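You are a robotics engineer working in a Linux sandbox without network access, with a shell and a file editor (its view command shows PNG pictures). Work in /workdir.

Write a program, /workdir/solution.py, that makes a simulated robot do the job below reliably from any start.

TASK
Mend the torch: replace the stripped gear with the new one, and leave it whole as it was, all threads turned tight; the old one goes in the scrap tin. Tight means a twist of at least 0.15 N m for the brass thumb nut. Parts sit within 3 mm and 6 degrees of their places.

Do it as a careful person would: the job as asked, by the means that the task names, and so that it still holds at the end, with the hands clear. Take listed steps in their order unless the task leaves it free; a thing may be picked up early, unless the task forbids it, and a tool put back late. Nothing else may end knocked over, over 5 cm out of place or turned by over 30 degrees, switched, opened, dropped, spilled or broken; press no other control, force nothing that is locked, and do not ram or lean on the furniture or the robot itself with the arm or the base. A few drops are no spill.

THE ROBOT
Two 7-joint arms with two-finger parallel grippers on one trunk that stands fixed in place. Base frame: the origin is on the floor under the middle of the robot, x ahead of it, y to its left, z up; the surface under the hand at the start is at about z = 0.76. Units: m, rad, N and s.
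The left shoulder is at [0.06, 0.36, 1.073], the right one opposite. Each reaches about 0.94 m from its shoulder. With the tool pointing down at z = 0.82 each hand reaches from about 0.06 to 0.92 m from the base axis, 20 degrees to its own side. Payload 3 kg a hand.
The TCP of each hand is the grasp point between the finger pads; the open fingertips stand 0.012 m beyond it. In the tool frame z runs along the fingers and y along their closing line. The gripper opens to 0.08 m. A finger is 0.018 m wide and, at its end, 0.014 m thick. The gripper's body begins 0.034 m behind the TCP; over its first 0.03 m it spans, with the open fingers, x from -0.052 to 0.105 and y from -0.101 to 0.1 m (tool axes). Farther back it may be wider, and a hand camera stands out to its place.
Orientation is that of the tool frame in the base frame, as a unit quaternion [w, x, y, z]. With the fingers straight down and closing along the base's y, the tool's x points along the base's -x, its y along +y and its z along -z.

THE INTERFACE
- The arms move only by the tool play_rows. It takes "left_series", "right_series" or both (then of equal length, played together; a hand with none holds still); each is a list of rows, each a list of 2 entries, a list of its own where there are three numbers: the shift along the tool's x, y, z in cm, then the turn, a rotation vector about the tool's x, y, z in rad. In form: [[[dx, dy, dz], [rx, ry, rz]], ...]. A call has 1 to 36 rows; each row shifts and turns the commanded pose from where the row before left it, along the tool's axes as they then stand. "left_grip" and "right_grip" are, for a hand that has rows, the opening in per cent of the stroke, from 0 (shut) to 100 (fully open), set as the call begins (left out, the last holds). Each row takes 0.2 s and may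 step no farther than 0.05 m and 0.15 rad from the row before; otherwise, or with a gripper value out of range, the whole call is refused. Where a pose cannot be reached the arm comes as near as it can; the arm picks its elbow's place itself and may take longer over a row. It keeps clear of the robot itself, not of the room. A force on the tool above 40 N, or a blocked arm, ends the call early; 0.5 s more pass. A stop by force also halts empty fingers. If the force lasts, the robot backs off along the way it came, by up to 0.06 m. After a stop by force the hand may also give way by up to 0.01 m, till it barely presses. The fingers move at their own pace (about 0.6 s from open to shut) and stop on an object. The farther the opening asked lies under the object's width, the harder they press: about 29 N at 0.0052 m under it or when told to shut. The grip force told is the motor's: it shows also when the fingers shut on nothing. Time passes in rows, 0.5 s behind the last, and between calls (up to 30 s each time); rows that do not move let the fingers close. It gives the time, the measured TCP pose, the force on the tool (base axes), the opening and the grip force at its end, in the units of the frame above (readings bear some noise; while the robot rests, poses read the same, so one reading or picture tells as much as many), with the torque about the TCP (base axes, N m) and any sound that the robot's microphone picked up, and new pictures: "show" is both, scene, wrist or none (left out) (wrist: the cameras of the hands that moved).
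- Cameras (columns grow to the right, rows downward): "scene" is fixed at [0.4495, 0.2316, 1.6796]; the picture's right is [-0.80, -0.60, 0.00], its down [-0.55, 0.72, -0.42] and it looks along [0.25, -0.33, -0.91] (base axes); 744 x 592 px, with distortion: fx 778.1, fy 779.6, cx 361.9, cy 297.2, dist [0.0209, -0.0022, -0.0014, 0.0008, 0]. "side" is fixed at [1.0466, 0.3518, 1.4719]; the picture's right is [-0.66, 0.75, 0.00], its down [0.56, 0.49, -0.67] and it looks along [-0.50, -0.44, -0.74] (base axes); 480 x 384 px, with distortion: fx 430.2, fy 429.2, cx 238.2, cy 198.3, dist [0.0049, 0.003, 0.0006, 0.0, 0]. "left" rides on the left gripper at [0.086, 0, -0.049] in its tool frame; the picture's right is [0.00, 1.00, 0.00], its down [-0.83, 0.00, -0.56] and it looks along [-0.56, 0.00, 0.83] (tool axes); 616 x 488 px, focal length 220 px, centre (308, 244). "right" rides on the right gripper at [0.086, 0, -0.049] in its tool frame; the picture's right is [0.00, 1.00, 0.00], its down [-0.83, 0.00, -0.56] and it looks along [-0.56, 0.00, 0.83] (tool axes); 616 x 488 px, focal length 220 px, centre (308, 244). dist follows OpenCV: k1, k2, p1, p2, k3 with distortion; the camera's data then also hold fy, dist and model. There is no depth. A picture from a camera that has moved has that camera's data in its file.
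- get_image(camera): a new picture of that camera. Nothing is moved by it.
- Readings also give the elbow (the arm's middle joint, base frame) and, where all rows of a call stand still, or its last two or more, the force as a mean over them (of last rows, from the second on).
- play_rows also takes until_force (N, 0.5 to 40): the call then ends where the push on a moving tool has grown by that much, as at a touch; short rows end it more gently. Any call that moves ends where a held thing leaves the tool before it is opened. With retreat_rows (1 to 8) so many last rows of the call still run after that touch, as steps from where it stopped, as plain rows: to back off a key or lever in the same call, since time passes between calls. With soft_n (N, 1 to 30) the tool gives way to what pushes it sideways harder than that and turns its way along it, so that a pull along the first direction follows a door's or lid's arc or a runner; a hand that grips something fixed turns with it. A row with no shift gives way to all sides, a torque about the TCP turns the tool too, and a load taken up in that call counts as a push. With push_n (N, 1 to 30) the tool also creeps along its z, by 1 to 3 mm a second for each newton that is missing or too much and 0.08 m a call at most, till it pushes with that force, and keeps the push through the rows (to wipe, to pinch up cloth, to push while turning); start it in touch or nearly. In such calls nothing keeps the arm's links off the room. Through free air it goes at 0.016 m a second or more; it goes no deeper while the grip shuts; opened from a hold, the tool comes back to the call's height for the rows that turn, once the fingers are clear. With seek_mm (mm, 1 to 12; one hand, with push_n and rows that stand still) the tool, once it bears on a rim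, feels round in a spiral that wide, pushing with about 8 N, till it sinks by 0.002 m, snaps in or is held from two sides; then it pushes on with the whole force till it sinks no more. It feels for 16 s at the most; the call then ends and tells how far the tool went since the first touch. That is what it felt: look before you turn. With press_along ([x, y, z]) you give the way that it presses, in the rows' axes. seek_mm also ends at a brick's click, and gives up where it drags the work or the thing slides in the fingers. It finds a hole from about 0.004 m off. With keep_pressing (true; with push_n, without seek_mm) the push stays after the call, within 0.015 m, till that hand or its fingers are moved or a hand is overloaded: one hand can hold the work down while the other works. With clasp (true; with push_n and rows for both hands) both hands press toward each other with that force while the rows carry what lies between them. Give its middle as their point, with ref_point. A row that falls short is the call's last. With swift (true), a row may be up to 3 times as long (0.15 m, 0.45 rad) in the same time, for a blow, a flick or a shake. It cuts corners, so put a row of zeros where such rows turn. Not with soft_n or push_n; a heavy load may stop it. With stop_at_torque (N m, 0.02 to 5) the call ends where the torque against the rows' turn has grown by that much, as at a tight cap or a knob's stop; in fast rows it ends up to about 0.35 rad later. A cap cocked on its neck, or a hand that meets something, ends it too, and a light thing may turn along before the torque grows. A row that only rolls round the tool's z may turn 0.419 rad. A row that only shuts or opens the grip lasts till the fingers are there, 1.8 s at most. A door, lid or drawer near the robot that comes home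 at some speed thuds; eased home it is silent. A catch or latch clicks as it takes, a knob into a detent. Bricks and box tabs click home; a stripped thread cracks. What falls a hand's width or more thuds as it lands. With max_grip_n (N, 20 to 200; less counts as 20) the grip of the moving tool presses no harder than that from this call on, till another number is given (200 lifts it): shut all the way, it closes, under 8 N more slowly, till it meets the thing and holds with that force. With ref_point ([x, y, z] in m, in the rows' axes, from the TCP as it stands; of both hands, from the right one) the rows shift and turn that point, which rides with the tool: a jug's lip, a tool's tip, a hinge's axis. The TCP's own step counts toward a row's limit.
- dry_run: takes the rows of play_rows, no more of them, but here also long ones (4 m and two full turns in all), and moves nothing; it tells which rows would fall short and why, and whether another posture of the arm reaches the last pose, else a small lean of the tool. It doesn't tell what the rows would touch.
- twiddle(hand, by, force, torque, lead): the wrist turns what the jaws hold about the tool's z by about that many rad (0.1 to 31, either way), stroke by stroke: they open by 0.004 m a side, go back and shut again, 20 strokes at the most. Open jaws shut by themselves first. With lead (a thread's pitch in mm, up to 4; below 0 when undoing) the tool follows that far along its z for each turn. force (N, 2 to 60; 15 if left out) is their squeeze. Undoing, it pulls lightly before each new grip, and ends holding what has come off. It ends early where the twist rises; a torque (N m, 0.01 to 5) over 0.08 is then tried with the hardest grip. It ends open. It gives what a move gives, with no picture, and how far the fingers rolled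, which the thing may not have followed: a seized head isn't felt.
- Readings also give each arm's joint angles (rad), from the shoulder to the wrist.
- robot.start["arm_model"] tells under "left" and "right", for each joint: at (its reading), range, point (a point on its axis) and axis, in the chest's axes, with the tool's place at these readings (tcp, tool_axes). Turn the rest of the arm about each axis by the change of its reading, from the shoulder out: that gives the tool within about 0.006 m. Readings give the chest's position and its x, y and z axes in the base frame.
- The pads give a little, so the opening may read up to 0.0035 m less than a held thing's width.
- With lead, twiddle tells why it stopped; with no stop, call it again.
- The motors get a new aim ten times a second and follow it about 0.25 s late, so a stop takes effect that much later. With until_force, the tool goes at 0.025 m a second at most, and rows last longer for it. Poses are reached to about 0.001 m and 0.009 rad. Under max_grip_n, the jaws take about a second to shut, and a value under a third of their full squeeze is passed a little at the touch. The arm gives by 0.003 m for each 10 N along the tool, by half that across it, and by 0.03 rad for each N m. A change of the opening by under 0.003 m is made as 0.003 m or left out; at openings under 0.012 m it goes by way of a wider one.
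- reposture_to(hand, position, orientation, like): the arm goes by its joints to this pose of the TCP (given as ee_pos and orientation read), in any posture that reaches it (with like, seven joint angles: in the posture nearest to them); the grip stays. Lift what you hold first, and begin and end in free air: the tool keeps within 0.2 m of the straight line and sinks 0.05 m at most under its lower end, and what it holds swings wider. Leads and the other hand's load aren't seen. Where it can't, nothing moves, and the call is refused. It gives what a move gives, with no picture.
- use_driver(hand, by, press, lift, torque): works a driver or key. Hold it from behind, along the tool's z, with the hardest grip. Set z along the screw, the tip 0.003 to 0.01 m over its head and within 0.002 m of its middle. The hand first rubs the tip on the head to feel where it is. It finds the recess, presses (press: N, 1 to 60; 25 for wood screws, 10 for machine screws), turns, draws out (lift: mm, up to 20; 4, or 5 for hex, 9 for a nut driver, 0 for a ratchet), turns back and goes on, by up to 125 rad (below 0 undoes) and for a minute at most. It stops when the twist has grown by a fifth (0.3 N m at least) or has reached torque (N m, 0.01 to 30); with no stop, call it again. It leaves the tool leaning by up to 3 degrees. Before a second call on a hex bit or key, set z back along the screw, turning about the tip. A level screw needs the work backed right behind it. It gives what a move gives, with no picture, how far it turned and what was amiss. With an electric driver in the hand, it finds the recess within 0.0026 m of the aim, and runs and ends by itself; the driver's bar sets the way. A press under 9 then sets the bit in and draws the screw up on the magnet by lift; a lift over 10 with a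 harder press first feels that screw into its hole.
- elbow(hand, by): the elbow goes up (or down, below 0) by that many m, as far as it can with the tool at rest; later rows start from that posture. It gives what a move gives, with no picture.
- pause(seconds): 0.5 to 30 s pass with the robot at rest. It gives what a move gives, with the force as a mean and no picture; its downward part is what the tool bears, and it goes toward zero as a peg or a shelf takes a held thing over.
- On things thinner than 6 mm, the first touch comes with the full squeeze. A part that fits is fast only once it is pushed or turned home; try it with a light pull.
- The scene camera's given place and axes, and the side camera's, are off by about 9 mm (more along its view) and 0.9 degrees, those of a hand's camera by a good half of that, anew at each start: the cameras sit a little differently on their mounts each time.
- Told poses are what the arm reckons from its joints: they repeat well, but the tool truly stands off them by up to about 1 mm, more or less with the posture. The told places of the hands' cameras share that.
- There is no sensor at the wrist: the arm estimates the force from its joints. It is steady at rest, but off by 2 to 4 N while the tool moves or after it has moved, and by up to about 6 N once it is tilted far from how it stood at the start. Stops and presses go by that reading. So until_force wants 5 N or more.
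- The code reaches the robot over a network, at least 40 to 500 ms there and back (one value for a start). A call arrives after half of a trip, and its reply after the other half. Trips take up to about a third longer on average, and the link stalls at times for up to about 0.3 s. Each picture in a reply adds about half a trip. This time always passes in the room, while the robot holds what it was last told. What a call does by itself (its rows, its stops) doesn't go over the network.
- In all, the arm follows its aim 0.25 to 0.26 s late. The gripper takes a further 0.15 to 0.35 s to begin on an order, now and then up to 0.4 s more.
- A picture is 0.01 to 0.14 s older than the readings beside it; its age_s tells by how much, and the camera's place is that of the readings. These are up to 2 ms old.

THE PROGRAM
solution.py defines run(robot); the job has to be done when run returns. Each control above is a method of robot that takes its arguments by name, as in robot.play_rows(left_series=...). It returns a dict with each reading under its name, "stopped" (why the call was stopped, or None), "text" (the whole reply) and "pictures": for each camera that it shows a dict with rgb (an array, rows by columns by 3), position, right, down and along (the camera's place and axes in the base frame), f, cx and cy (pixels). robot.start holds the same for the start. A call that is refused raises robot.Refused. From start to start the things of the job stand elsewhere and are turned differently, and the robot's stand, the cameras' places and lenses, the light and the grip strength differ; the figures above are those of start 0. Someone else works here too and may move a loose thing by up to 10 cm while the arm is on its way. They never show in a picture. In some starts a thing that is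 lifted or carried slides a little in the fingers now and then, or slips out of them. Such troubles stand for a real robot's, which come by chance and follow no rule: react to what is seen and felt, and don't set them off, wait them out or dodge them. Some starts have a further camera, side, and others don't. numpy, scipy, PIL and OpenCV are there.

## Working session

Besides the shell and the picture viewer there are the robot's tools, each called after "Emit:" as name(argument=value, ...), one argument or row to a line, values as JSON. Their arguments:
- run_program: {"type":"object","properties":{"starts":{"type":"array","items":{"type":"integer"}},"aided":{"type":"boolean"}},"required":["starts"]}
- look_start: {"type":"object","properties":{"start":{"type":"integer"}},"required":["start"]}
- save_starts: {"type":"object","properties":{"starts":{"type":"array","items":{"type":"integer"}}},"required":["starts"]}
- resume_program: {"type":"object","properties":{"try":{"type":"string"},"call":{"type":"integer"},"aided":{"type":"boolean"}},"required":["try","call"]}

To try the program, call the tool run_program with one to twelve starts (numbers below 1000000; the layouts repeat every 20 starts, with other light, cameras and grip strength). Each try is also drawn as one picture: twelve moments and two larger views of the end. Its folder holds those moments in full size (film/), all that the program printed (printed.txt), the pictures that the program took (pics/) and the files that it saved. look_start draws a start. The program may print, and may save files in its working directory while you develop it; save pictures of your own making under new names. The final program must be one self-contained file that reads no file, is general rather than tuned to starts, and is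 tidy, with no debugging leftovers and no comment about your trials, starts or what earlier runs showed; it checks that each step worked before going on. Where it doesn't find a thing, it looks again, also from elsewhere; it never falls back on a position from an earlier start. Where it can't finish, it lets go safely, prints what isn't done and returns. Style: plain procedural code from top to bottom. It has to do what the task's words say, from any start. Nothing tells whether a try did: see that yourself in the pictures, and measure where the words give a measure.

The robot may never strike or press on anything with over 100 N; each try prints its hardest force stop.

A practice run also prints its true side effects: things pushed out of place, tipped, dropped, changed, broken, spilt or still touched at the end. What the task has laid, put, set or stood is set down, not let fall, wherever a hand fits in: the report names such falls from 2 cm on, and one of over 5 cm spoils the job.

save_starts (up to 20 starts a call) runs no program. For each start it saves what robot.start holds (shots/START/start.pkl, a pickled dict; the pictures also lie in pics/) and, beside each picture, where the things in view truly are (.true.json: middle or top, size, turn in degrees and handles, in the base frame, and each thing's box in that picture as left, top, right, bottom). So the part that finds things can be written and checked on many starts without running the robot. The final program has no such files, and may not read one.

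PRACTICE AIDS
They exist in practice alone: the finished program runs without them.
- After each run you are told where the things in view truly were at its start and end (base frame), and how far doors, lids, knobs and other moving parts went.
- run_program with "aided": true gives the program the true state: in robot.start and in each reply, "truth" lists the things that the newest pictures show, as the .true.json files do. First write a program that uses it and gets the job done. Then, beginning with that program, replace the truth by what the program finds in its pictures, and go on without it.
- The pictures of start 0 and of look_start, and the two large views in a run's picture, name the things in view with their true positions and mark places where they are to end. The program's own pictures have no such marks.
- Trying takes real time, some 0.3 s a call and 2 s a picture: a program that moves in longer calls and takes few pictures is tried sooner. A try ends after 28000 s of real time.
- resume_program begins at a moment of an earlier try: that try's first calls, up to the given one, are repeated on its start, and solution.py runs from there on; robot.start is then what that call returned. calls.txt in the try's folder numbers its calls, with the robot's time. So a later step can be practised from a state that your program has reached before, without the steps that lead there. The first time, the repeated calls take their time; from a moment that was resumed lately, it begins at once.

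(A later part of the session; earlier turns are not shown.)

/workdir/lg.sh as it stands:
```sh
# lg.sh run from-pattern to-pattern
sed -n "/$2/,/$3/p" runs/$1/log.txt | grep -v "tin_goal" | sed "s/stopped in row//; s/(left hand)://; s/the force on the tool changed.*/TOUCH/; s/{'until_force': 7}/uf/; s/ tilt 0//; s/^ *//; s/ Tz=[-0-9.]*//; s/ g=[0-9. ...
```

```bash
cd /workdir && bash lg.sh 016_start36 "> insert head nut" "Not done" 170 | grep -v "^look" | head -90
```

```text
> insert head nut (-59.5 0.0 57.2 y172.4)
#310 [723] l n=23 (790.2 186.3 865.0 y72.2) F=[-1.7, -0.3, -0.8] w=0.0232 
fit@311 body q=0.64 (779.9 127.8 760.7 y-100.1) d=[ 1.2 -0. 0.7 0.7 1.2 -4.8] err [-0.4 -0.7 0.7] -0.1
#312 [726] l n=1 uf (790.7 187.6 864.9 y72.8) F=[-0.8, -0.6, 0.1] w=0.0232 
fit@313 body q=0.67 (780.0 127.9 760.6 y-100.1) d=[-0.1 0.1 -0. 0.1 0.2 0.1] err [-0.3 -0.6 0.7] -0.1
fit@313 head nut q=0.46 (790.5 186.6 847.6 y72.6) d=[ 0. -0. -0.1 0.2 1.7 0. ] err [ 0.5 -0.4 0.6] 
#314 [729] l n=5 uf (790.6 186.6 846.8 y72.8) F=[0.0, -0.4, 0.9] w=0.0232 
fit@315 body q=0.68 (779.8 128.1 760.8 y-100.0) d=[-0.2 -0.2 0.1 1. 0.5 1.4] err [-0.5 -0.3 0.8] 0.0
fit@315 head nut q=0.57 (790.1 186.0 829.7 y72.6) d=[ 0. -0. -0. 0.2 -1.9 0. ] err [0.1 0. 0.7] 
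#316 [732] l n=1 uf (791.1 187.6 845.3 y72.2) F=[0.2, 0.9, -0.5] w=0.0232 
#317 [734] l n=3 uf (790.2 186.8 834.2 y72.8) F=[0.1, 0.8, -0.8] w=0.0232 
fit@318 head nut q=0.36 (789.6 186.0 817.3 y72.6) d=[-0. -0. -0. 0.1 -1.1 -0. ] err [-0.4 -0. 0.3] 
< insert True 29s
> tighten head nut
#319 [740] l n=12 {'push_n': 10} (790.0 185.9 833.3 y169.0) F=[-2.3, 0.6, 9.4] w=0.0232 
#320 [742] l n=1 0.032 (789.9 185.9 833.2 y169.0) F=[0.5, 0.3, 1.3] w=0.0319 
#321 [746] l n=13 (790.4 186.9 837.3 y72.8) F=[-2.1, 1.7, -0.5] w=0.0319 
fit@322 body q=0.64 (780.3 126.6 760.5 y-100.1) d=[ 1.4 0.7 -0.3 0.1 0.5 -2.4] err [-0. -0.8 0.6] -0.1
#323 [749] l n=1 (790.0 185.4 834.7 y72.8) F=[-2.1, 0.9, -0.2] w=0.0319 
#324 [750] l n=1 0 g36 (790.1 185.5 835.1 y72.8) F=[-2.3, 0.6, -0.3] w=0.0239 
#325 [755] l n=12 (789.9 185.6 834.3 y168.7) F=[-0.5, 1.6, -0.3] w=0.0239 
#326 [758] l n=1 0.032 (790.4 185.2 834.7 y168.7) F=[-0.6, 0.7, -0.4] w=0.0319 
#327 [761] l n=13 (790.0 185.4 845.0 y73.0) F=[0.1, 0.6, 0.2] w=0.0319 
fit@328 body q=0.66 (780.1 125.8 760.4 y-100.0) d=[ 0.7 -0. -0.1 1.1 -0.4 2.4] err [ 0.8 -0.6 0.5] 0.0
#329 [765] l n=3 (789.7 185.2 832.9 y72.8) F=[0.1, 0.8, 0.4] w=0.0319 
#330 [766] l n=1 0 g36 (790.0 185.6 833.3 y72.8) F=[0.7, 2.3, 0.6] w=0.0239 
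#331 [770] l n=12 (789.6 185.4 832.6 y168.8) F=[-0.3, 2.1, -0.6] w=0.0239 
#332 [774] l n=1 0.032 (789.8 185.2 833.3 y168.8) F=[-0.2, 1.5, -0.5] w=0.0319 
#333 [777] l n=13 (790.0 184.5 843.7 y72.7) F=[-0.8, 0.2, -0.4] w=0.0319 
fit@334 body q=0.67 (779.2 125.9 760.5 y-100.9) d=[ 0.1 -0.9 0. 0.9 -1.1 -16.1] err [ 0.3 -0.6 0.5] 0.1
#335 [780] l n=3 (790.7 184.5 833.5 y71.4) F=[-1.2, 0.7, 0.5] w=0.0319 
#336 [782] l n=1 0 g36 (790.6 184.6 833.1 y71.4) F=[-1.3, 0.9, 0.5] w=0.0232 
#337 [786] l n=12 (790.6 185.2 832.2 y168.9) F=[0.1, 0.7, -0.2] w=0.0232 
#338 [787] l n=1 0.032 (790.4 184.8 833.3 y168.7) F=[0.2, 1.1, 0.4] w=0.0319 
#339 [791] l n=13 (790.3 184.8 842.6 y72.8) F=[-1.1, 1.0, -0.5] w=0.0319 
fit@340 body q=0.65 (777.8 125.7 760.8 y-101.8) d=[ 0.4 -1.3 0.4 -0.6 -0. -14.9] err [ 0.3 -0.8 0.9] 0.2
#341 [794] l n=3 (789.6 184.2 832.1 y71.8) F=[-0.6, 0.7, -0.5] w=0.0319 
#342 [796] l n=1 0 g36 (789.6 184.4 832.4 y71.8) F=[-1.1, 1.0, 0.4] w=0.0239 
#343 [800] l n=12 (788.9 184.0 831.9 y168.9) F=[-1.4, 0.1, -1.8] w=0.0236 
#344 [803] l n=1 0.032 (789.3 183.9 832.5 y168.9) F=[-1.6, 0.0, -0.8] w=0.0315 
#345 [806] l n=13 (789.6 184.1 841.7 y72.8) F=[-1.0, 1.8, -0.5] w=0.0315 
fit@346 body q=0.66 (776.2 125.0 760.8 y-102.4) d=[ 1.1 -1.4 -0. -1.1 0. -11.3] err [-0. -0.7 0.8] -0.4
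#347 [810] l n=3 (789.1 184.1 831.1 y71.8) F=[-0.9, 2.4, -0.3] w=0.0315 
#348 [811] l n=1 0 g36 (789.3 183.9 831.4 y71.8) F=[-0.5, 2.0, -0.2] w=0.0239 
#349 [815] l n=12 (788.4 184.1 830.6 y168.7) F=[-1.3, 0.2, 0.2] w=0.0239 
#350 [817] l n=1 0.032 (788.8 184.0 831.3 y168.7) F=[-1.5, 1.3, 0.0] w=0.0319 
#351 [820] l n=13 (788.8 183.4 840.9 y72.6) F=[0.1, 0.5, 0.1] w=0.0319 
fit@352 body q=0.66 (774.7 125.3 760.7 y-103.0) d=[ 0. -1.5 -0.1 -1. 0.2 -10.9] err [-0.2 -0.4 0.7] -0.0
#353 [824] l n=3 (787.7 183.2 831.6 y72.0) F=[-0.4, 0.7, 0.2] w=0.0319 
#354 [825] l n=1 0 g36 (787.6 183.0 831.9 y72.0) F=[-1.1, -0.1, -0.1] w=0.0232 
#355 [828] l n=12 (788.5 183.8 831.3 y168.6) F=[-0.2, 2.7, -0.1] w=0.0232 
#356 [831] l n=1 0.032 (788.1 183.5 831.3 y168.6) F=[-1.6, 2.0, -0.2] w=0.0319 
#357 [834] l n=13 (788.3 183.2 841.5 y72.4) F=[-0.9, 1.0, -1.1] w=0.0319 
fit@358 body q=0.64 (772.5 125.3 760.6 y-104.1) d=[ 0.5 -2.2 -0.1 0.8 -0.1 -19.5] err [ 0.1 -0.5 0.6] -0.1
#359 [838] l n=3 (786.9 183.7 830.0 y71.0) F=[-1.0, 1.5, 0.3] w=0.0319 
#360 [839] l n=1 0 g36 (786.8 183.3 830.2 y71.0) F=[-0.9, 1.6, 0.4] w=0.0236 
#361 [842] l n=10 (786.5 183.0 829.4 y-137.1) F=[-1.8, 1.4, -1.0] w=0.0236 
#362 [844] l n=1 0.032 (786.5 183.0 829.4 y-137.1) F=[-1.1, 1.2, -1.2] w=0.0315 
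#363 [848] l n=11 (786.3 183.0 839.3 y72.8) F=[-2.2, 1.0, 0.2] w=0.0315 
fit@364 body q=0.62 (771.9 124.1 760.8 y-104.2) d=[ 1.2 -0.3 0.2 0.3 -0.6 -1.7] err [ 0.5 -0.7 0.8] -0.2
#365 [851] l n=3 (786.7 182.5 830.2 y72.3) F=[-0.6, -0.4, 0.0] w=0.0315 
#366 [852] l n=1 0 g36 (786.7 182.5 830.1 y72.0) F=[0.0, 0.5, 0.8] w=0.0232 
> drags_torch head nut -0.0500 9
#367 [854] l n=4 (786.7 182.5 830.0 y66.3) F=[-0.8, 2.0, -1.1] w=0.0232 
nuts [(97, 818), (229, 767)] body -104.0
fit@368 head nut q=0.61 (786.9 181.8 812.3 y71.9) d=[ 0.1 -0.4 -0. -0.5 -1. 46.3] err [-0.1 -0.2 1.3] 
#369 [858] l n=4 (786.7 182.5 830.0 y60.7) F=[-1.1, -0.1, -0.6] w=0.0232 
nuts [(91, 818), (229, 767)] body -104.0
fit@370 head nut q=0.58 (786.6 182.0 812.4 y72.0) d=[ 0.1 0.3 0.1 2.5 0.3 50.2] err [-0.4 -0. 1.4] 
#371 [861] l n=4 (786.7 182.6 830.0 y55.0) F=[-1.9, 2.4, -0.2] w=0.0232 
nuts [(86, 818), (229, 767)] body -104.0
fit@372 head nut q=0.61 (786.4 181.9 812.2 y72.0) d=[-0.1 0.1 -0.1 2. 0. 50. ] err [-0.6 -0.1 1.2] 
#373 [865] l n=4 (786.6 182.6 830.0 y49.2) F=[-2.5, 1.1, 0.6] w=0.0232 
nuts [(80, 818), (229, 767)] body -104.0
fit@374 head nut q=0.56 (786.5 181.9 812.2 y71.9) d=[ 0. -0.1 -0.1 1. 1.1 48.7] err [-0.5 -0.1 1.2] 
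#375 [869] l n=4 (786.6 182.6 830.0 y43.7) F=[-1.0, 1.5, 1.5] w=0.0232 
nuts [(75, 818), (229, 767)] body -104.0
fit@376 head nut q=0.62 (786.7 182.2 812.3 y71.9) d=[ 0.3 -0.1 0.1 1.7 0.6 50.2] err [-0.3 0.2 1.3] 
#377 [872] l n=4 (786.6 182.6 830.0 y37.9) F=[-1.8, 0.6, 1.0] w=0.0232 
nuts [(69, 818), (229, 767)] body -104.0
fit@378 head nut q=0.58 (786.5 182.0 812.0 y72.0) d=[-0.3 0.1 -0.3 1.5 0.4 52.2] err [-0.5 -0. 1. ] 
#379 [875] l n=4 (786.6 182.6 830.0 y32.0) F=[-0.4, 0.1, 0.9] w=0.0232 
nuts [(63, 818), (229, 767)] body -104.0
fit@380 head nut q=0.73 (786.5 182.1 812.1 y72.0) d=[ 0.1 0.1 0.1 -1.1 -0.4 50.7] err [-0.5 0.1 1.1] 
#381 [879] l n=4 (786.6 182.7 829.9 y26.5) F=[-0.7, 0.9, 0.0] w=0.0232 
nuts [(58, 818), (229, 767)] body -104.0
fit@382 head nut q=0.71 (786.6 182.3 811.8 y72.0) d=[ 0.2 0. -0.2 -1.6 -1.2 49.8] err [-0.4 0.3 0.8] 
#383 [883] l n=4 (786.6 182.7 829.9 y20.4) F=[-0.8, 0.6, 0.8] w=0.0232 
nuts [(51, 818), (229, 767)] body -104.0
fit@384 head nut q=0.72 (786.7 182.3 811.9 y72.1) d=[-0. -0.1 0. -4.2 -2.8 51.8] err [-0.3 0.3 0.9] 
```

```bash
cd /workdir; ls; wc -l src/*.py; cat src/h_steps.py
```

```text
D.pkl
Ls0.pkl
Ls1.pkl
Ls2.pkl
Sc.pkl
bun.py
calib.py
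dbg.py
dev.py
e.py
ed.py
fcal.py
fcal2.py
he14.npy
lay.py
lay2.py
layouts.pkl
lg.sh
m14.npy
mk.py
mock.py
mockall.sh
old_e_move.py
pics
refit.py
runs
shots
show.py
solution.py
src
src_014
start0
t1.py
t10.py
t11.py
t2.py
t3.py
t4.py
t5.py
t6.py
t7.py
t8.py
t9.py
tl.sh
tools.py
tri.py
v
x1.py
xlib.py
xp.py
  121 src/a_geom.py
   63 src/b_model.py
  133 src/c_vision.py
  146 src/d_find.py
  176 src/e_plan.py
  113 src/f_move.py
  162 src/g_handle.py
  282 src/h_steps.py
   74 src/i_run.py
 1270 total


# ---------------------------------------------------------------- work at the torch

# Stops on a part's way in, in mm: height over its seat, and shift toward the tail that keeps it off the head's flange.
STATIONS = {"old gear": [(60, 0)], "new gear": [(60, 0), (20, 0)], "bridge": [(42, 0), (14, 0)],
            "cover": [(65, 2.5), (34, 2.5), (20, 0)], "head nut": [(30, 0), (11, 0)], "tail nut": [(30, 0), (11, 0)]}
THREAD, PITCH, FREE_TURNS = 0.0062, 0.001, 5.7
NUDGE = 0.1
# Pressed down this hard, the torch stays put on the table up to a twist of about 0.25 N m on a nut.
PRESS = 18


def follow_torch(view, pivot="body", turn=0.0):
    """Follows small shifts of the torch while the hand works at it. It may also have turned about a pivot."""
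    names = sorted(torch, key=lambda name: name != pivot)
    slack = [0.003, 0.003, 0.001, 0.004, 0.004, 0.03 + abs(turn)]
    pose, share = fit([view], names, where[pivot] @ frame(yaw=turn / 2), slack, (16, 10, 6, 3, 2))
    if share > 0.5:
        relocate(names, pose)


def seen_in_torch(name, turn=0.1):
    """Looks at a part in the torch. Gives its shift and turn against its seat, or None if it is not there."""
    find("left", "body")
    pose, share = fit([look("left")], [name], where[name], [0.003, 0.003, 0.003, 0.05, 0.05, turn])
    return untwist(inv(where["body"] @ SEATS[name]) @ pose) if share > SURE else None


def slide_torch(goal, slack):
    """Slides the whole torch over the table by its head nut."""
    for _ in range(4):
        if distance(level(goal), level(where["body"])) < slack:
            return
        if grasp("left", "head nut", -yaw_of(where["head nut"])):
            shift = frame(*(goal - where["body"])[:2, 3])
            move("left", shift @ tool["left"], step=0.004)
            relocate(torch, shift @ where["body"])
            release("left", "head nut")
            find("left", "body")


def make_room():
    """Brings the new gear and the torch to where the left hand can work."""
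    goal = best_torch_place()
    future = goal @ SHAPES["body"]
    for _ in range(4):
        in_the_way = distance(goal, where["body"]) > 0.006 and gap(bulk(["new gear"]), future) < 0.02
        if not in_the_way and best_grip("left", "new gear", where["new gear"])[0] > SCANT:
            break
        bring_near("new gear", where["new gear"], [future])
    slide_torch(goal, 0.006)


def swing_crank(goal):
    """Turns the crank by its hub until it stands at the angle goal against the torch."""
    for _ in range(6):
        angle = wrap(yaw_of(where["crank"]) - yaw_of(where["body"]))
        if abs(angle - goal) < (0.2 if goal else 0.04):
            return
        if grasp("left", "crank"):
            roll("left", goal - angle, 0.08)
            where["crank"] = where["crank"] @ frame(yaw=goal - angle)
            release("left", "crank")
            seen = seen_in_torch("crank", 0.5)
            if seen is not None:
                where["crank"] = where["body"] @ SEATS["crank"] @ frame(yaw=seen[5])
    raise Stuck("the crank would not turn")


def stroke_limits(nut):
    """The least and greatest heading between which the left hand can turn freely over a nut."""
    seat, blocks = where["body"] @ SEATS[nut], obstacles(torch + [nut])
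    yaws = middle_heading("left", seat) + np.arange(-2.3, 2.31, 0.1)
    rooms = np.array([room("left", grip_on(nut, seat, yaw - yaw_of(seat)), blocks) for yaw in yaws])
    changes = np.flatnonzero(np.diff(np.r_[0, rooms > SCANT, 0]))
    first, after = max(changes.reshape(-1, 2), key=lambda run: run[1] - run[0], default=(0, 0))
    if after - first < 4:
        raise Stuck(f"there is no room to turn the {nut}")
    return yaws[first], yaws[after - 1]


def leeway(nut, way):
    """How far the left hand can still turn a nut that way round (1: undoing, -1: doing up)."""
    return way * (stroke_limits(nut)[int(way > 0)] - heading("left", tool["left"]))


def nut_seat(nut, yaw, rise):
    return SEATS[nut] @ frame(z=rise, yaw=yaw - yaw_of(where["body"]))


def regrip(nut, way, rise=0.0):
    """Opens round a nut that stands rise over its seat and grips it afresh for a full stroke that way round."""
    yaw = stroke_limits(nut)[int(way < 0)]
    set_fingers("left", GRIPS[nut][2] * MM)
    roll("left", yaw - heading("left", tool["left"]), rise=0.01)
    where[nut] = where["body"] @ nut_seat(nut, yaw, rise)
    follow_torch(look("left"))
    move("left", grip_on(nut, where[nut]), step=0.004)
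    if not shut_on("left", nut):
        raise Stuck(f"the {nut} is not between the fingers")


def turn_nut(angle, rate=0.4, **options):
    """Makes one stroke and gives the turns made."""
    start = heading("left", tool["left"])
    roll("left", angle, rate, **options)
    return abs(heading("left", tool["left"]) - start) / (2 * np.pi)


def drags_torch(nut, angle, most, **options):
    """Nudges the gripped nut round, by most rad in all, and tells as soon as the torch has come along by angle."""
    start, way = yaw_of(where["body"]), np.sign(angle)
    for _ in range(round(most / NUDGE)):
        if leeway(nut, way) < NUDGE:
            regrip(nut, way)
        roll("left", way * NUDGE, 0.026, **options)
        follow_torch(look("left"), nut, way * NUDGE)
        if wrap(yaw_of(where["body"]) - start) / angle > 1:
            return True
    return False


def comes_off(nut):
    """Lifts the gripped nut a little and sees whether the torch stays on the table."""
    grip = tool["left"]
    move("left", raised(grip, 0.005), step=0.002)
    rest = [name for name in torch if name != nut]
    pose, _ = fit([look("left")], rest, where["body"], [0.003, 0.003, 0.005, 0.03, 0.03, 0.03])
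    if ((pose - where["body"]) @ SEATS[nut])[2, 3] < 0.002:
        return True
    move("left", grip, step=0.002)
    return False


def unscrew(nut):
    """Undoes a nut stroke by stroke and lifts it off. Tells whether it is in the hand."""
    if not any(grasp("left", nut, stroke_limits(nut)[0] - yaw_of(where[nut])) for _ in range(4)):
        raise Stuck(f"the {nut} could not be gripped")
    if drags_torch(nut, 0.2, 0.6, push_n=PRESS):
        raise Stuck(f"the {nut} would not come loose")
    turns = 0.05
    while turns < 12:
        regrip(nut, 1, min(turns * PITCH, THREAD))
        turns += turn_nut(leeway(nut, 1))
        if turns > THREAD / PITCH + 0.3 and comes_off(nut):
            where[nut] = where["body"] @ nut_seat(nut, heading("left", tool["left"]), THREAD + 0.005)
            return lift("left", nut)
    raise Stuck(f"the {nut} would not come off")


def insert(name, seat):
    """Lowers the held part to seat, a pose in the torch, looking on the way. Tells whether it got there."""
    def aim(height, shift=0, aside=0):
        return where["body"] @ frame(shift * MM, aside * MM, height * MM) @ seat @ inv(held["left"][name])

    # The cover hides what is under it, so the torch is first looked at from beside it.
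    lookout = 130 * np.sign(inv(where["body"])[1, 3]) if name == "cover" else 0
    for _ in range(5):
        travel("left", aim(*STATIONS[name][0], lookout))
        if not find("left", "body"):
            continue
        for station in STATIONS[name]:
            feel("left", aim(*station))
            view = look("left")
            follow_torch(view)
            if not still_held("left", view):
                return False
        feel("left", aim(*STATIONS[name][-1]))
        feel("left", aim(-1.5))
        if not still_held("left", look("left")):
            return False
        if (where[name] - where["body"] @ seat)[2, 3] < 0.002:
            return True
        move("left", raised(tool["left"], (aim(*STATIONS[name][0]) - tool["left"])[2, 3]), step=0.005)
    raise Stuck(f"the {name} would not go in")


def mount_part(name):
    """Puts a part from the table into its place in the torch, and sees that it sits there."""
    names = with_riders(name)
    for _ in range(5):
        pick(name)
        if not insert(name, SEATS[name]):
            continue
        release("left", name)
        torch.extend(names)
        seen = seen_in_torch(name)
        if seen is None:
            detach(names)
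            find("left", name)
        elif np.linalg.norm(seen[:3]) < 0.0025 and np.linalg.norm(seen[3:5]) < 0.07:
            return relocate(names, where["body"] @ SEATS[name])
        else:
            relocate(names, where["body"] @ SEATS[name] @ twist(seen[:3], seen[3:]))
    raise Stuck(f"the {name} does not sit in its place")


def tighten(nut):
    """Runs the gripped nut down until the torch turns with it, and twists it on with the torch pressed to the table.
    Tells whether it is tight, which shows in that the torch can be turned back by it."""
    turns = 0.0
    while turns < FREE_TURNS - 0.02:
        stroke = min(leeway(nut, -1), 2 * np.pi * (FREE_TURNS - turns))
        turns += turn_nut(-stroke, push_n=10) if turns < 0.7 else turn_nut(-stroke)
        regrip(nut, -1, THREAD - turns * PITCH)
    start = yaw_of(where["body"])
    for _ in range(3):
        if not drags_torch(nut, -0.05, 9):
            break
        regrip(nut, -1)
        drags_torch(nut, -0.06, 0.9, push_n=PRESS)
        regrip(nut, 1)
        back = max(wrap(start - yaw_of(where["body"])) - NUDGE / 2, 0.05)
        if drags_torch(nut, back, back + 2 * NUDGE):
            release("left", nut)
            return True
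    release("left", nut)
    return False


def screw_on(nut):
    for _ in range(4):
        pick(nut)
        if insert(nut, nut_seat(nut, stroke_limits(nut)[1], THREAD)):
            torch.append(nut)
            held["left"] = {}
            if tighten(nut):
                return
            unscrew(nut)
    raise Stuck(f"the {nut} would not come tight")


# ---------------------------------------------------------------- the old gear

def tin_goal(hand, turn, lean):
    """The room that a hand with this grip has in the tin, and the old gear's pose there."""
    middle = where["tin"][:2, 3]
    goal = frame(*middle + 0.006 * unit(shoulder(hand)[:2] - middle), TABLE + 0.004)
    spare, yaw = best_grip(hand, "old gear", goal, lean, ignored=["tin"])
    return spare, goal @ frame(yaw=yaw - turn)


def put_in_tin(hand, turn, lean):
    """Lays the held old gear in the tin, or back on the table if the tin is out of reach. Tells if it is seen there."""
    for _ in range(4):
        spare, goal = tin_goal(hand, turn, lean)
        if spare < -0.004:
            break
        travel(hand, raised(goal @ inv(held[hand]["old gear"]), HOVER))
        if find(hand, "tin"):
            goal = tin_goal(hand, turn, lean)[1]
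            if not set_down(hand, "old gear", goal):
                return False
            if fit([look(hand)], ["old gear"], goal, resting("old gear"))[1] > 0.5:
                return True
            find(hand, "old gear")
            return distance(where["old gear"], where["tin"]) < 0.025
    set_down(hand, "old gear", free_spot(hand, "old gear", where["old gear"], turn, lean)[1])
    return False


def take_old_gear_out():
    """Takes the old gear straight to the tin if the left hand reaches that far. Tells whether it is there."""
    pick("old gear")
    if tin_goal("left", 0, 0)[0] > SCANT:
        return put_in_tin("left", 0, 0)
    park("old gear", where["tin"], room_needed("old gear"))
    return False


def scrap_old_gear():
    """Takes the old gear from the table to the tin, with whichever hand can."""
    for _ in range(6):
        ways = [(min(spare, tin_goal(hand, turn, lean)[0], 0.008) - 0.005 * abs(lean), turn, hand, lean)
                for spare, turn, hand, lean in ways_to_grip("old gear")]
        spare, turn, hand, lean = max(ways, key=lambda way: way[0])
        if spare < -0.004:
            bring_near("old gear", where["tin"])
        elif grasp(hand, "old gear", turn, lean) and lift(hand, "old gear") and put_in_tin(hand, turn, lean):
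            return
    raise Stuck("the old gear is not in the tin")
```

```bash
cd /workdir; cat src/a_geom.py src/b_model.py src/c_vision.py
```

```text
from contextlib import suppress
from itertools import product

import cv2
import numpy as np
from scipy.spatial.transform import Rotation

MM = 0.001
TABLE = 0.76
inv = np.linalg.inv


# ---------------------------------------------------------------- poses and solids

def frame(x=0.0, y=0.0, z=0.0, yaw=0.0):
    c, s = np.cos(yaw), np.sin(yaw)
    return np.array([[c, -s, 0, x], [s, c, 0, y], [0, 0, 1, z], [0, 0, 0, 1.0]])


def twist(shift=(0, 0, 0), turn=(0, 0, 0)):
    pose = frame(*shift)
    pose[:3, :3] = Rotation.from_rotvec(turn).as_matrix()
    return pose


def untwist(pose):
    return np.r_[pose[:3, 3], Rotation.from_matrix(pose[:3, :3]).as_rotvec()]


def carry(pose, points):
    return np.asarray(points) @ pose[:3, :3].T + pose[:3, 3]


def yaw_of(pose):
    return np.arctan2(pose[1, 0], pose[0, 0])


def level(pose, height=TABLE):
    return frame(*pose[:2, 3], height, yaw_of(pose))


def raised(pose, height):
    return frame(z=height) @ pose


def distance(one, other):
    return np.linalg.norm(one[:3, 3] - other[:3, 3])


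def wrap(angle):
    return (angle + np.pi) % (2 * np.pi) - np.pi


def unit(vectors):
    return vectors / (np.linalg.norm(vectors, axis=-1, keepdims=True) + 1e-12)


def box(colour, x0, x1, y0, y1, z0, z1, is_round=False):
    """A solid is (colour, is_round, map from the unit cube or cylinder). Measures are in mm."""
    low, high = np.array([x0, y0, z0]) * MM, np.array([x1, y1, z1]) * MM
    return colour, is_round, frame(*(low + high) / 2) @ np.diag([*(high - low) / 2, 1])


def rod(colour, x, y, radius, z0, z1):
    return box(colour, x - radius, x + radius, y - radius, y + radius, z0, z1, True)


def barrel(colour, x0, x1, y, z, radius):
    return placed(twist(turn=(0, np.pi / 2, 0)), [rod(colour, -z, y, radius, x0, x1)])[0]


def placed(pose, solids):
    return [(colour, is_round, pose @ shape) for colour, is_round, shape in solids]


def cast(solids, eye, rays):
    """For each ray, the index of the first solid that it meets (-1: none) and how far along that is."""
    first, depth = np.full(len(rays), -1), np.full(len(rays), np.inf)
    with np.errstate(all="ignore"):
        for index, (_, is_round, shape) in enumerate(solids):
            back = inv(shape)
            start, way = carry(back, eye), back[:3, :3] @ rays.T
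            one, other = (-1 - start[:, None]) / way, (1 - start[:, None]) / way
            near, far = np.minimum(one, other), np.maximum(one, other)
            if is_round:
                square = way[0] ** 2 + way[1] ** 2
                middle = -(start[:2] @ way[:2]) / square
                half = np.sqrt(middle ** 2 - (start[:2] @ start[:2] - 1) / square)
                near[0], far[0] = middle - half, middle + half
            near, far = near.max(0), far.min(0)
            hit = (near < far) & (near > 0) & (near < depth)
            first[hit], depth[hit] = index, near[hit]
    return first, depth


def outline(solid, eye, spacing):
    """Points and directions along a solid's edges, and along its two horizons if it is round."""
    _, is_round, shape = solid
    size = 2 * np.linalg.norm(shape[:3, :3], axis=0)
    points, ways = [], []

    def line(through, axis):
        count = int(min(size[axis] / spacing, 40) + 0.5)
        along = np.eye(3)[axis]
        points.append(through + np.outer((2 * np.arange(count) + 1 - count) / max(count, 1), along))
        ways.append(np.tile(along, (count, 1)))

    if is_round:
        angle = np.linspace(0, 2 * np.pi, int(np.pi * size[0] / spacing) + 3, endpoint=False)
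        for z in (1, -1)[:1 + int(size[2] > 0.3 * MM)]:
            points.append(np.c_[np.cos(angle), np.sin(angle), 0 * angle + z])
            ways.append(np.c_[-np.sin(angle), np.cos(angle), 0 * angle])
        x, y, _ = carry(inv(shape), eye)
        for side in (-1, 1):
            horizon = np.arctan2(y, x) + side * np.arccos(1 / max(np.hypot(x, y), 1))
            line([np.cos(horizon), np.sin(horizon), 0], 2)
    else:
        for axis in range(3):
            for corner in ((0, 1, 1), (0, 1, -1), (0, -1, 1), (0, -1, -1)):
                line(np.roll(corner, axis), axis)
    return carry(shape, np.vstack(points)), unit(np.vstack(ways) @ shape[:3, :3].T)


# ---------------------------------------------------------------- what the things look like

COLOURS = {
    "wood": (140, 76, 42), "floor": (125, 110, 92), "paper": (205, 195, 182), "black": (20, 14, 12),
    "grey": (50, 43, 40), "yellow": (202, 148, 28), "red": (170, 27, 16), "tin": (135, 20, 14),
    "steel": (112, 100, 92), "white": (202, 192, 182), "green": (32, 72, 28), "blue": (31, 60, 130),
    "brass": (189, 136, 46), "knurl": (111, 60, 6), "orange": (215, 104, 30), "rust": (75, 14, 3),
    "brown": (115, 66, 33), "umber": (34, 11, 4), "shade": (100, 14, 10),
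}
STUDS = (-59.5, 79.5)
AXLE, PIN, DOWELS, KNOB = 26.5, -9.5, -23.5, 34.1
TOOTH = 0.0022


def gear_solids(face, teeth):
    return [rod(teeth, 0, 0, 19.4, 0, 6.7), rod(face, 0, 0, 19.4, 6.7, 6.8), rod(teeth, 0, 0, 7.2, 6.7, 17.8),
            rod(face, 0, 0, 7.2, 17.8, 17.9), rod("black", 0, 0, 2.1, 17.9, 18)]


NUT = [rod("knurl", 0, 0, 5, 0, 4), rod("knurl", 0, 0, 12.6, 4, 13.8), rod("brass", 0, 0, 12.6, 13.8, 13.9),
       rod("black", 0, 0, 3.1, 13.9, 14)]
SOLIDS = {
    "body": [box("black", -94, 92, -35.5, 35.5, 0.5, 10.8), box("yellow", -101, -93.8, -33.3, 33.3, 1, 53),
             barrel("yellow", -110.3, -101, 0, 31, 25.5), barrel("yellow", -135.2, -110.3, 0, 31, 30),
             barrel("black", -145.6, -135.2, 0, 31, 30.2), box("red", -126.1, -115.1, -6.6, 6.6, 58, 63.5),
             box("green", -85.7, -47.7, -28, -13.8, 10, 13.9), barrel("green", -83.3, -45.3, 21.4, 17, 6.8),
             rod("white", -37.5, 0, 8.7, 12, 30), rod("black", -37.5, 0, 2, 30, 30.1),
             rod("steel", PIN, 0, 2, 12, 22.7), rod("black", AXLE, 0, 7, 10, 20), rod("steel", AXLE, 0, 2, 20, 29),
             *[rod("black", x, 0, 5.3, 10, 47.6) for x in STUDS], *[rod("steel", x, 0, 3, 47.6, 63.1) for x in STUDS],
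             *[rod("black", DOWELS, y, 3.9, 10, 30.6) for y in (-25.8, 25.8)],
             *[rod("steel", DOWELS, y, 2.5, 30.6, 36.4) for y in (-25.8, 25.8)]],
    "cover": [box("yellow", -92.4, 92.4, -36, 36, 0, 38.8), box("yellow", -17, 17, -7, 7, 38.8, 51.4),
              rod("yellow", AXLE, 0, 9.3, 38.8, 52.6), *[rod("black", x, 0, 4, 38.8, 38.9) for x in STUDS]],
    "crank": [rod("grey", 0, 0, 9.6, 52.6, 70.9), box("grey", 0, 39.9, -4.6, 4.6, 62, 69.7),
              rod("red", KNOB, 0, 6.6, 69.7, 84.8)],
    "bridge": [box("blue", -19, 19, -31.9, 31.9, 0, 2.4), box("blue", -10.7, 10.7, -5, 5, 2.4, 15),
               *[rod("black", 0, y, 3, 2.4, 2.5) for y in (-25.8, 25.8)]],
    "head nut": NUT,
    "tail nut": NUT,
    "new gear": gear_solids("orange", "rust"),
    "old gear": gear_solids("brown", "umber"),
    "tin": [box("shade", -41, 41, -24.5, 24.5, 2.5, 4), *[box("tin", x - 1, x + 1, -24.5, 24.5, 2.5, 21) for x in (-41, 41)],
            box("shade", -32, 32, -33.5, 33.5, 2.5, 4), *[box("tin", -32, 32, y - 1, y + 1, 2.5, 21) for y in (-33.5, 33.5)],
            *[rod("tin", x, y, 10, 2.5, 21) for x in (-32, 32) for y in (-24.5, 24.5)]],
    "leaflet": placed(twist(turn=(0, 0.295, 0)), [box("paper", 0, 3, -210, 210, 0, 303)]),
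    "table": [box("wood", 0, 900, -1500, 0, -25, 0)],
}

# Edges of a finger in the tool frame, y counted from its pad: two ends (mm), sign of the step in brightness, points.
FINGER_EDGES = [
    (7.19, 8.81, 10.94, 6.10, -0.46, 11.60, 1, 8),
    (8.80, 9.29, 6.32, 8.87, 9.38, -6.29, -1, 14),
    (8.47, 7.92, -5.87, -9.90, 7.89, -5.89, -1, 10),
    (-8.73, 7.80, -5.44, -9.30, -0.21, -5.02, -1, 8),
    (-8.87, -0.05, -1.69, -6.93, 0.31, 2.67, -1, 6),
    (8.55, 14.27, 13.21, 9.04, 14.38, -0.48, 0, 12),
    (8.63, 12.62, -0.61, 10.55, 22.94, -18.97, 0, 20),
    (10.67, 25.08, -21.48, 11.01, 24.92, -31.88, 0, 12),
    (-8.84, 7.75, -5.72, -10.13, 15.78, -19.31, 0, 16),
    (-9.98, 11.56, -22.91, -10.33, 11.57, -27.99, 0, 6),
]


# ---------------------------------------------------------------- fitting a model's edges to pictures

FOCAL, CENTRE = 220.4, np.array([307.5, 243.5])
OPPONENT = np.array([[0.3, 0.3, 0.3], [1, -1, 0], [0, 1, -1]], np.float32)
LENS = frame(0.086, 0, -0.0486) @ twist(turn=(0, -0.5972, 0)) @ frame(yaw=np.pi / 2)

where = {}
mount = {"left": LENS, "right": LENS}


def pixels(camera, points):
    seen = carry(inv(camera), points)
    return CENTRE + FOCAL * seen[..., :2] / np.maximum(seen[..., 2:], MM)


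def rays_through(camera, spots):
    return np.c_[(spots - CENTRE) / FOCAL, np.ones(len(spots))] @ camera[:3, :3].T


def sample(image, spots):
    spots = spots.astype(np.float32)
    return cv2.remap(image, spots[..., 0], spots[..., 1], cv2.INTER_CUBIC, borderMode=cv2.BORDER_REPLICATE)


def make_view(hand, rgb, tool, opening):
    image = cv2.GaussianBlur(rgb.astype(np.float32), (0, 0), 0.6) @ OPPONENT.T
    return {"hand": hand, "rgb": rgb, "image": image, "tool": tool, "opening": opening}


def camera_of(view):
    return view["tool"] @ mount[view["hand"]]


def finger_solids(opening):
    half = opening / MM / 2
    finger = [box(None, -9.5, 9.5, half, half + 14.5, -6, 12.3), box(None, -11, 11, half + 7, half + 20, -34, -4),
              box(None, -11, 11, half + 7, half + 26, -34, -12)]
    return finger + placed(frame(yaw=np.pi), finger)


def scenery(view, poses):
    """The solids of the given things and of the hand that took the view, and the owner of each."""
    solids = placed(view["tool"], finger_solids(view["opening"]) + [box(None, -34, 34, -102, 102, -100, -33)])
    owners = ["hand"] * len(solids)
    for name, pose in poses.items():
        solids += placed(pose, SOLIDS[name])
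        owners += [name] * len(SOLIDS[name])
    return solids, np.array(owners)


def across(camera, points, ways):
    spots = pixels(camera, points)
    along = unit(pixels(camera, points + ways * 0.1 * MM) - spots)
    return spots, np.c_[along[:, 1], -along[:, 0]]


def visible_edges(view, names, poses):
    """Edge points of the named things that part two colours in this view, with the colour step across each."""
    camera = camera_of(view)
    eye = camera[:3, 3]
    solids, owners = scenery(view, poses)
    spacing = max(4 * distance(poses[names[0]], camera) / FOCAL, 1.5 * MM)
    pieces = {index: outline(solids[index], eye, spacing) for index in np.flatnonzero(np.isin(owners, names))}
    source = np.concatenate([np.full(len(piece[0]), index) for index, piece in pieces.items()])
    points, ways = (np.vstack(column) for column in zip(*pieces.values()))
    spots, normals = across(camera, points, ways)
    probes = spots + np.array([-2.0, -0.5, 0.5, 2.0])[:, None, None] * normals
    first = cast(solids, eye, rays_through(camera, probes.reshape(-1, 2)))[0].reshape(4, -1)
    palette = np.array([COLOURS.get(solid[0], (np.nan,) * 3) for solid in solids] + [COLOURS["floor"]]) @ OPPONENT.T
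    colour = palette[first]
    step = colour[2] - colour[1]
    keep = (colour[0] == colour[1]).all(1) & (colour[2] == colour[3]).all(1) & (np.linalg.norm(step, axis=1) > 35)
    keep &= (first[1:3] == source).any(0) & (cast(solids, eye, points - eye)[1] > 0.99)
    keep &= (abs(spots - CENTRE) < CENTRE - 4).all(1)
    return points[keep], normals[keep], step[keep], source[keep]


def find_edges(image, spots, normals, steps, reach):
    """How far along its normal each expected colour step lies, and how clear it is (0: not there)."""
    stride = 0.5 if reach < 8 else 1.0
    offsets = np.arange(-reach - 2 * stride, reach + 2.1 * stride, stride)
    profile = sample(image, spots[:, None] + normals[:, None] * offsets[:, None])
    slope, offsets = (profile[:, 2:] - profile[:, :-2]) / (2 * stride), offsets[2:-2]
    size = np.linalg.norm(steps, axis=1)[:, None]
    strength = np.linalg.norm(slope, axis=2)
    match = np.where(size > 0, np.einsum("nsc,nc->ns", slope, unit(steps)), strength)
    before, peak, after = match[:, :-2], match[:, 1:-1], match[:, 2:]
    clarity = np.minimum(peak / np.maximum(0.25 * size, 20), 1) * (peak / (strength[:, 1:-1] + 1e-6)) ** 2
    clarity *= (peak >= before) & (peak > after) & (clarity > 0.2)
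    best = np.arange(len(spots)), np.argmax(clarity * np.exp(-0.5 * (offsets / reach) ** 2), axis=1)
    fine = (after - before)[best] / np.maximum((2 * peak - before - after)[best], 1e-6)
    return offsets[best[1]] + np.clip(fine, -1, 1) * stride / 2, clarity[best]


def adjust(pose, prior, slack, sightings, scale):
    """The pose that best lays the sighted edge points on their edges and stays within slack of the prior."""
    def misses(trial):
        return np.concatenate([((pixels(camera, carry(trial, points)) - found) * normals).sum(1)
                               for camera, points, found, normals, _ in sightings])

    clarity = np.concatenate([sighting[4] for sighting in sightings])
    for _ in range(4):
        miss = misses(pose)
        slopes = np.array([misses(pose @ twist(*nudge.reshape(2, 3))) - miss for nudge in np.eye(6) * 1e-5]) / 1e-5
        weight = clarity / (1 + (miss / scale) ** 2) / max(1, scale) ** 2
        hold = 1 / np.asarray(slack) ** 2
        change = np.linalg.solve((slopes * weight) @ slopes.T + np.diag(hold),
                                 -(slopes * weight) @ miss - hold * untwist(inv(prior) @ pose))
        pose = pose @ twist(change[:3], change[3:])
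    return pose, np.mean((abs(misses(pose)) < max(1.5, 2.25 * scale)) & (clarity > 0))


def fit(views, names, guess, slack, reaches=(12, 6, 3, 2)):
    """Fits things that move as one; guess is the pose of the first. Gives its pose and the share of edges found."""
    riders = {name: inv(where[names[0]]) @ where[name] for name in names[1:]}
    nearest = min(distance(camera_of(view), guess) for view in views)
    pose, share = guess, 0.0
    for reach in np.maximum(reaches, TOOTH * FOCAL / nearest if "gear" in names[0] else 0):
        poses = {**where, names[0]: pose, **{name: pose @ offset for name, offset in riders.items()}}
        sightings = []
        for view in views:
            points, normals, steps, _ = visible_edges(view, names, poses)
            if len(points) >= 10:
                spots = pixels(camera_of(view), points)
                offsets, clarity = find_edges(view["image"], spots, normals, steps, reach)
                found = spots + normals * offsets[:, None]
                sightings.append((camera_of(view), carry(inv(pose), points), found, normals, clarity))
        if not sightings:
            return guess, 0.0
        pose, share = adjust(pose, guess, slack, sightings, reach / 3)
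    return pose, share
```

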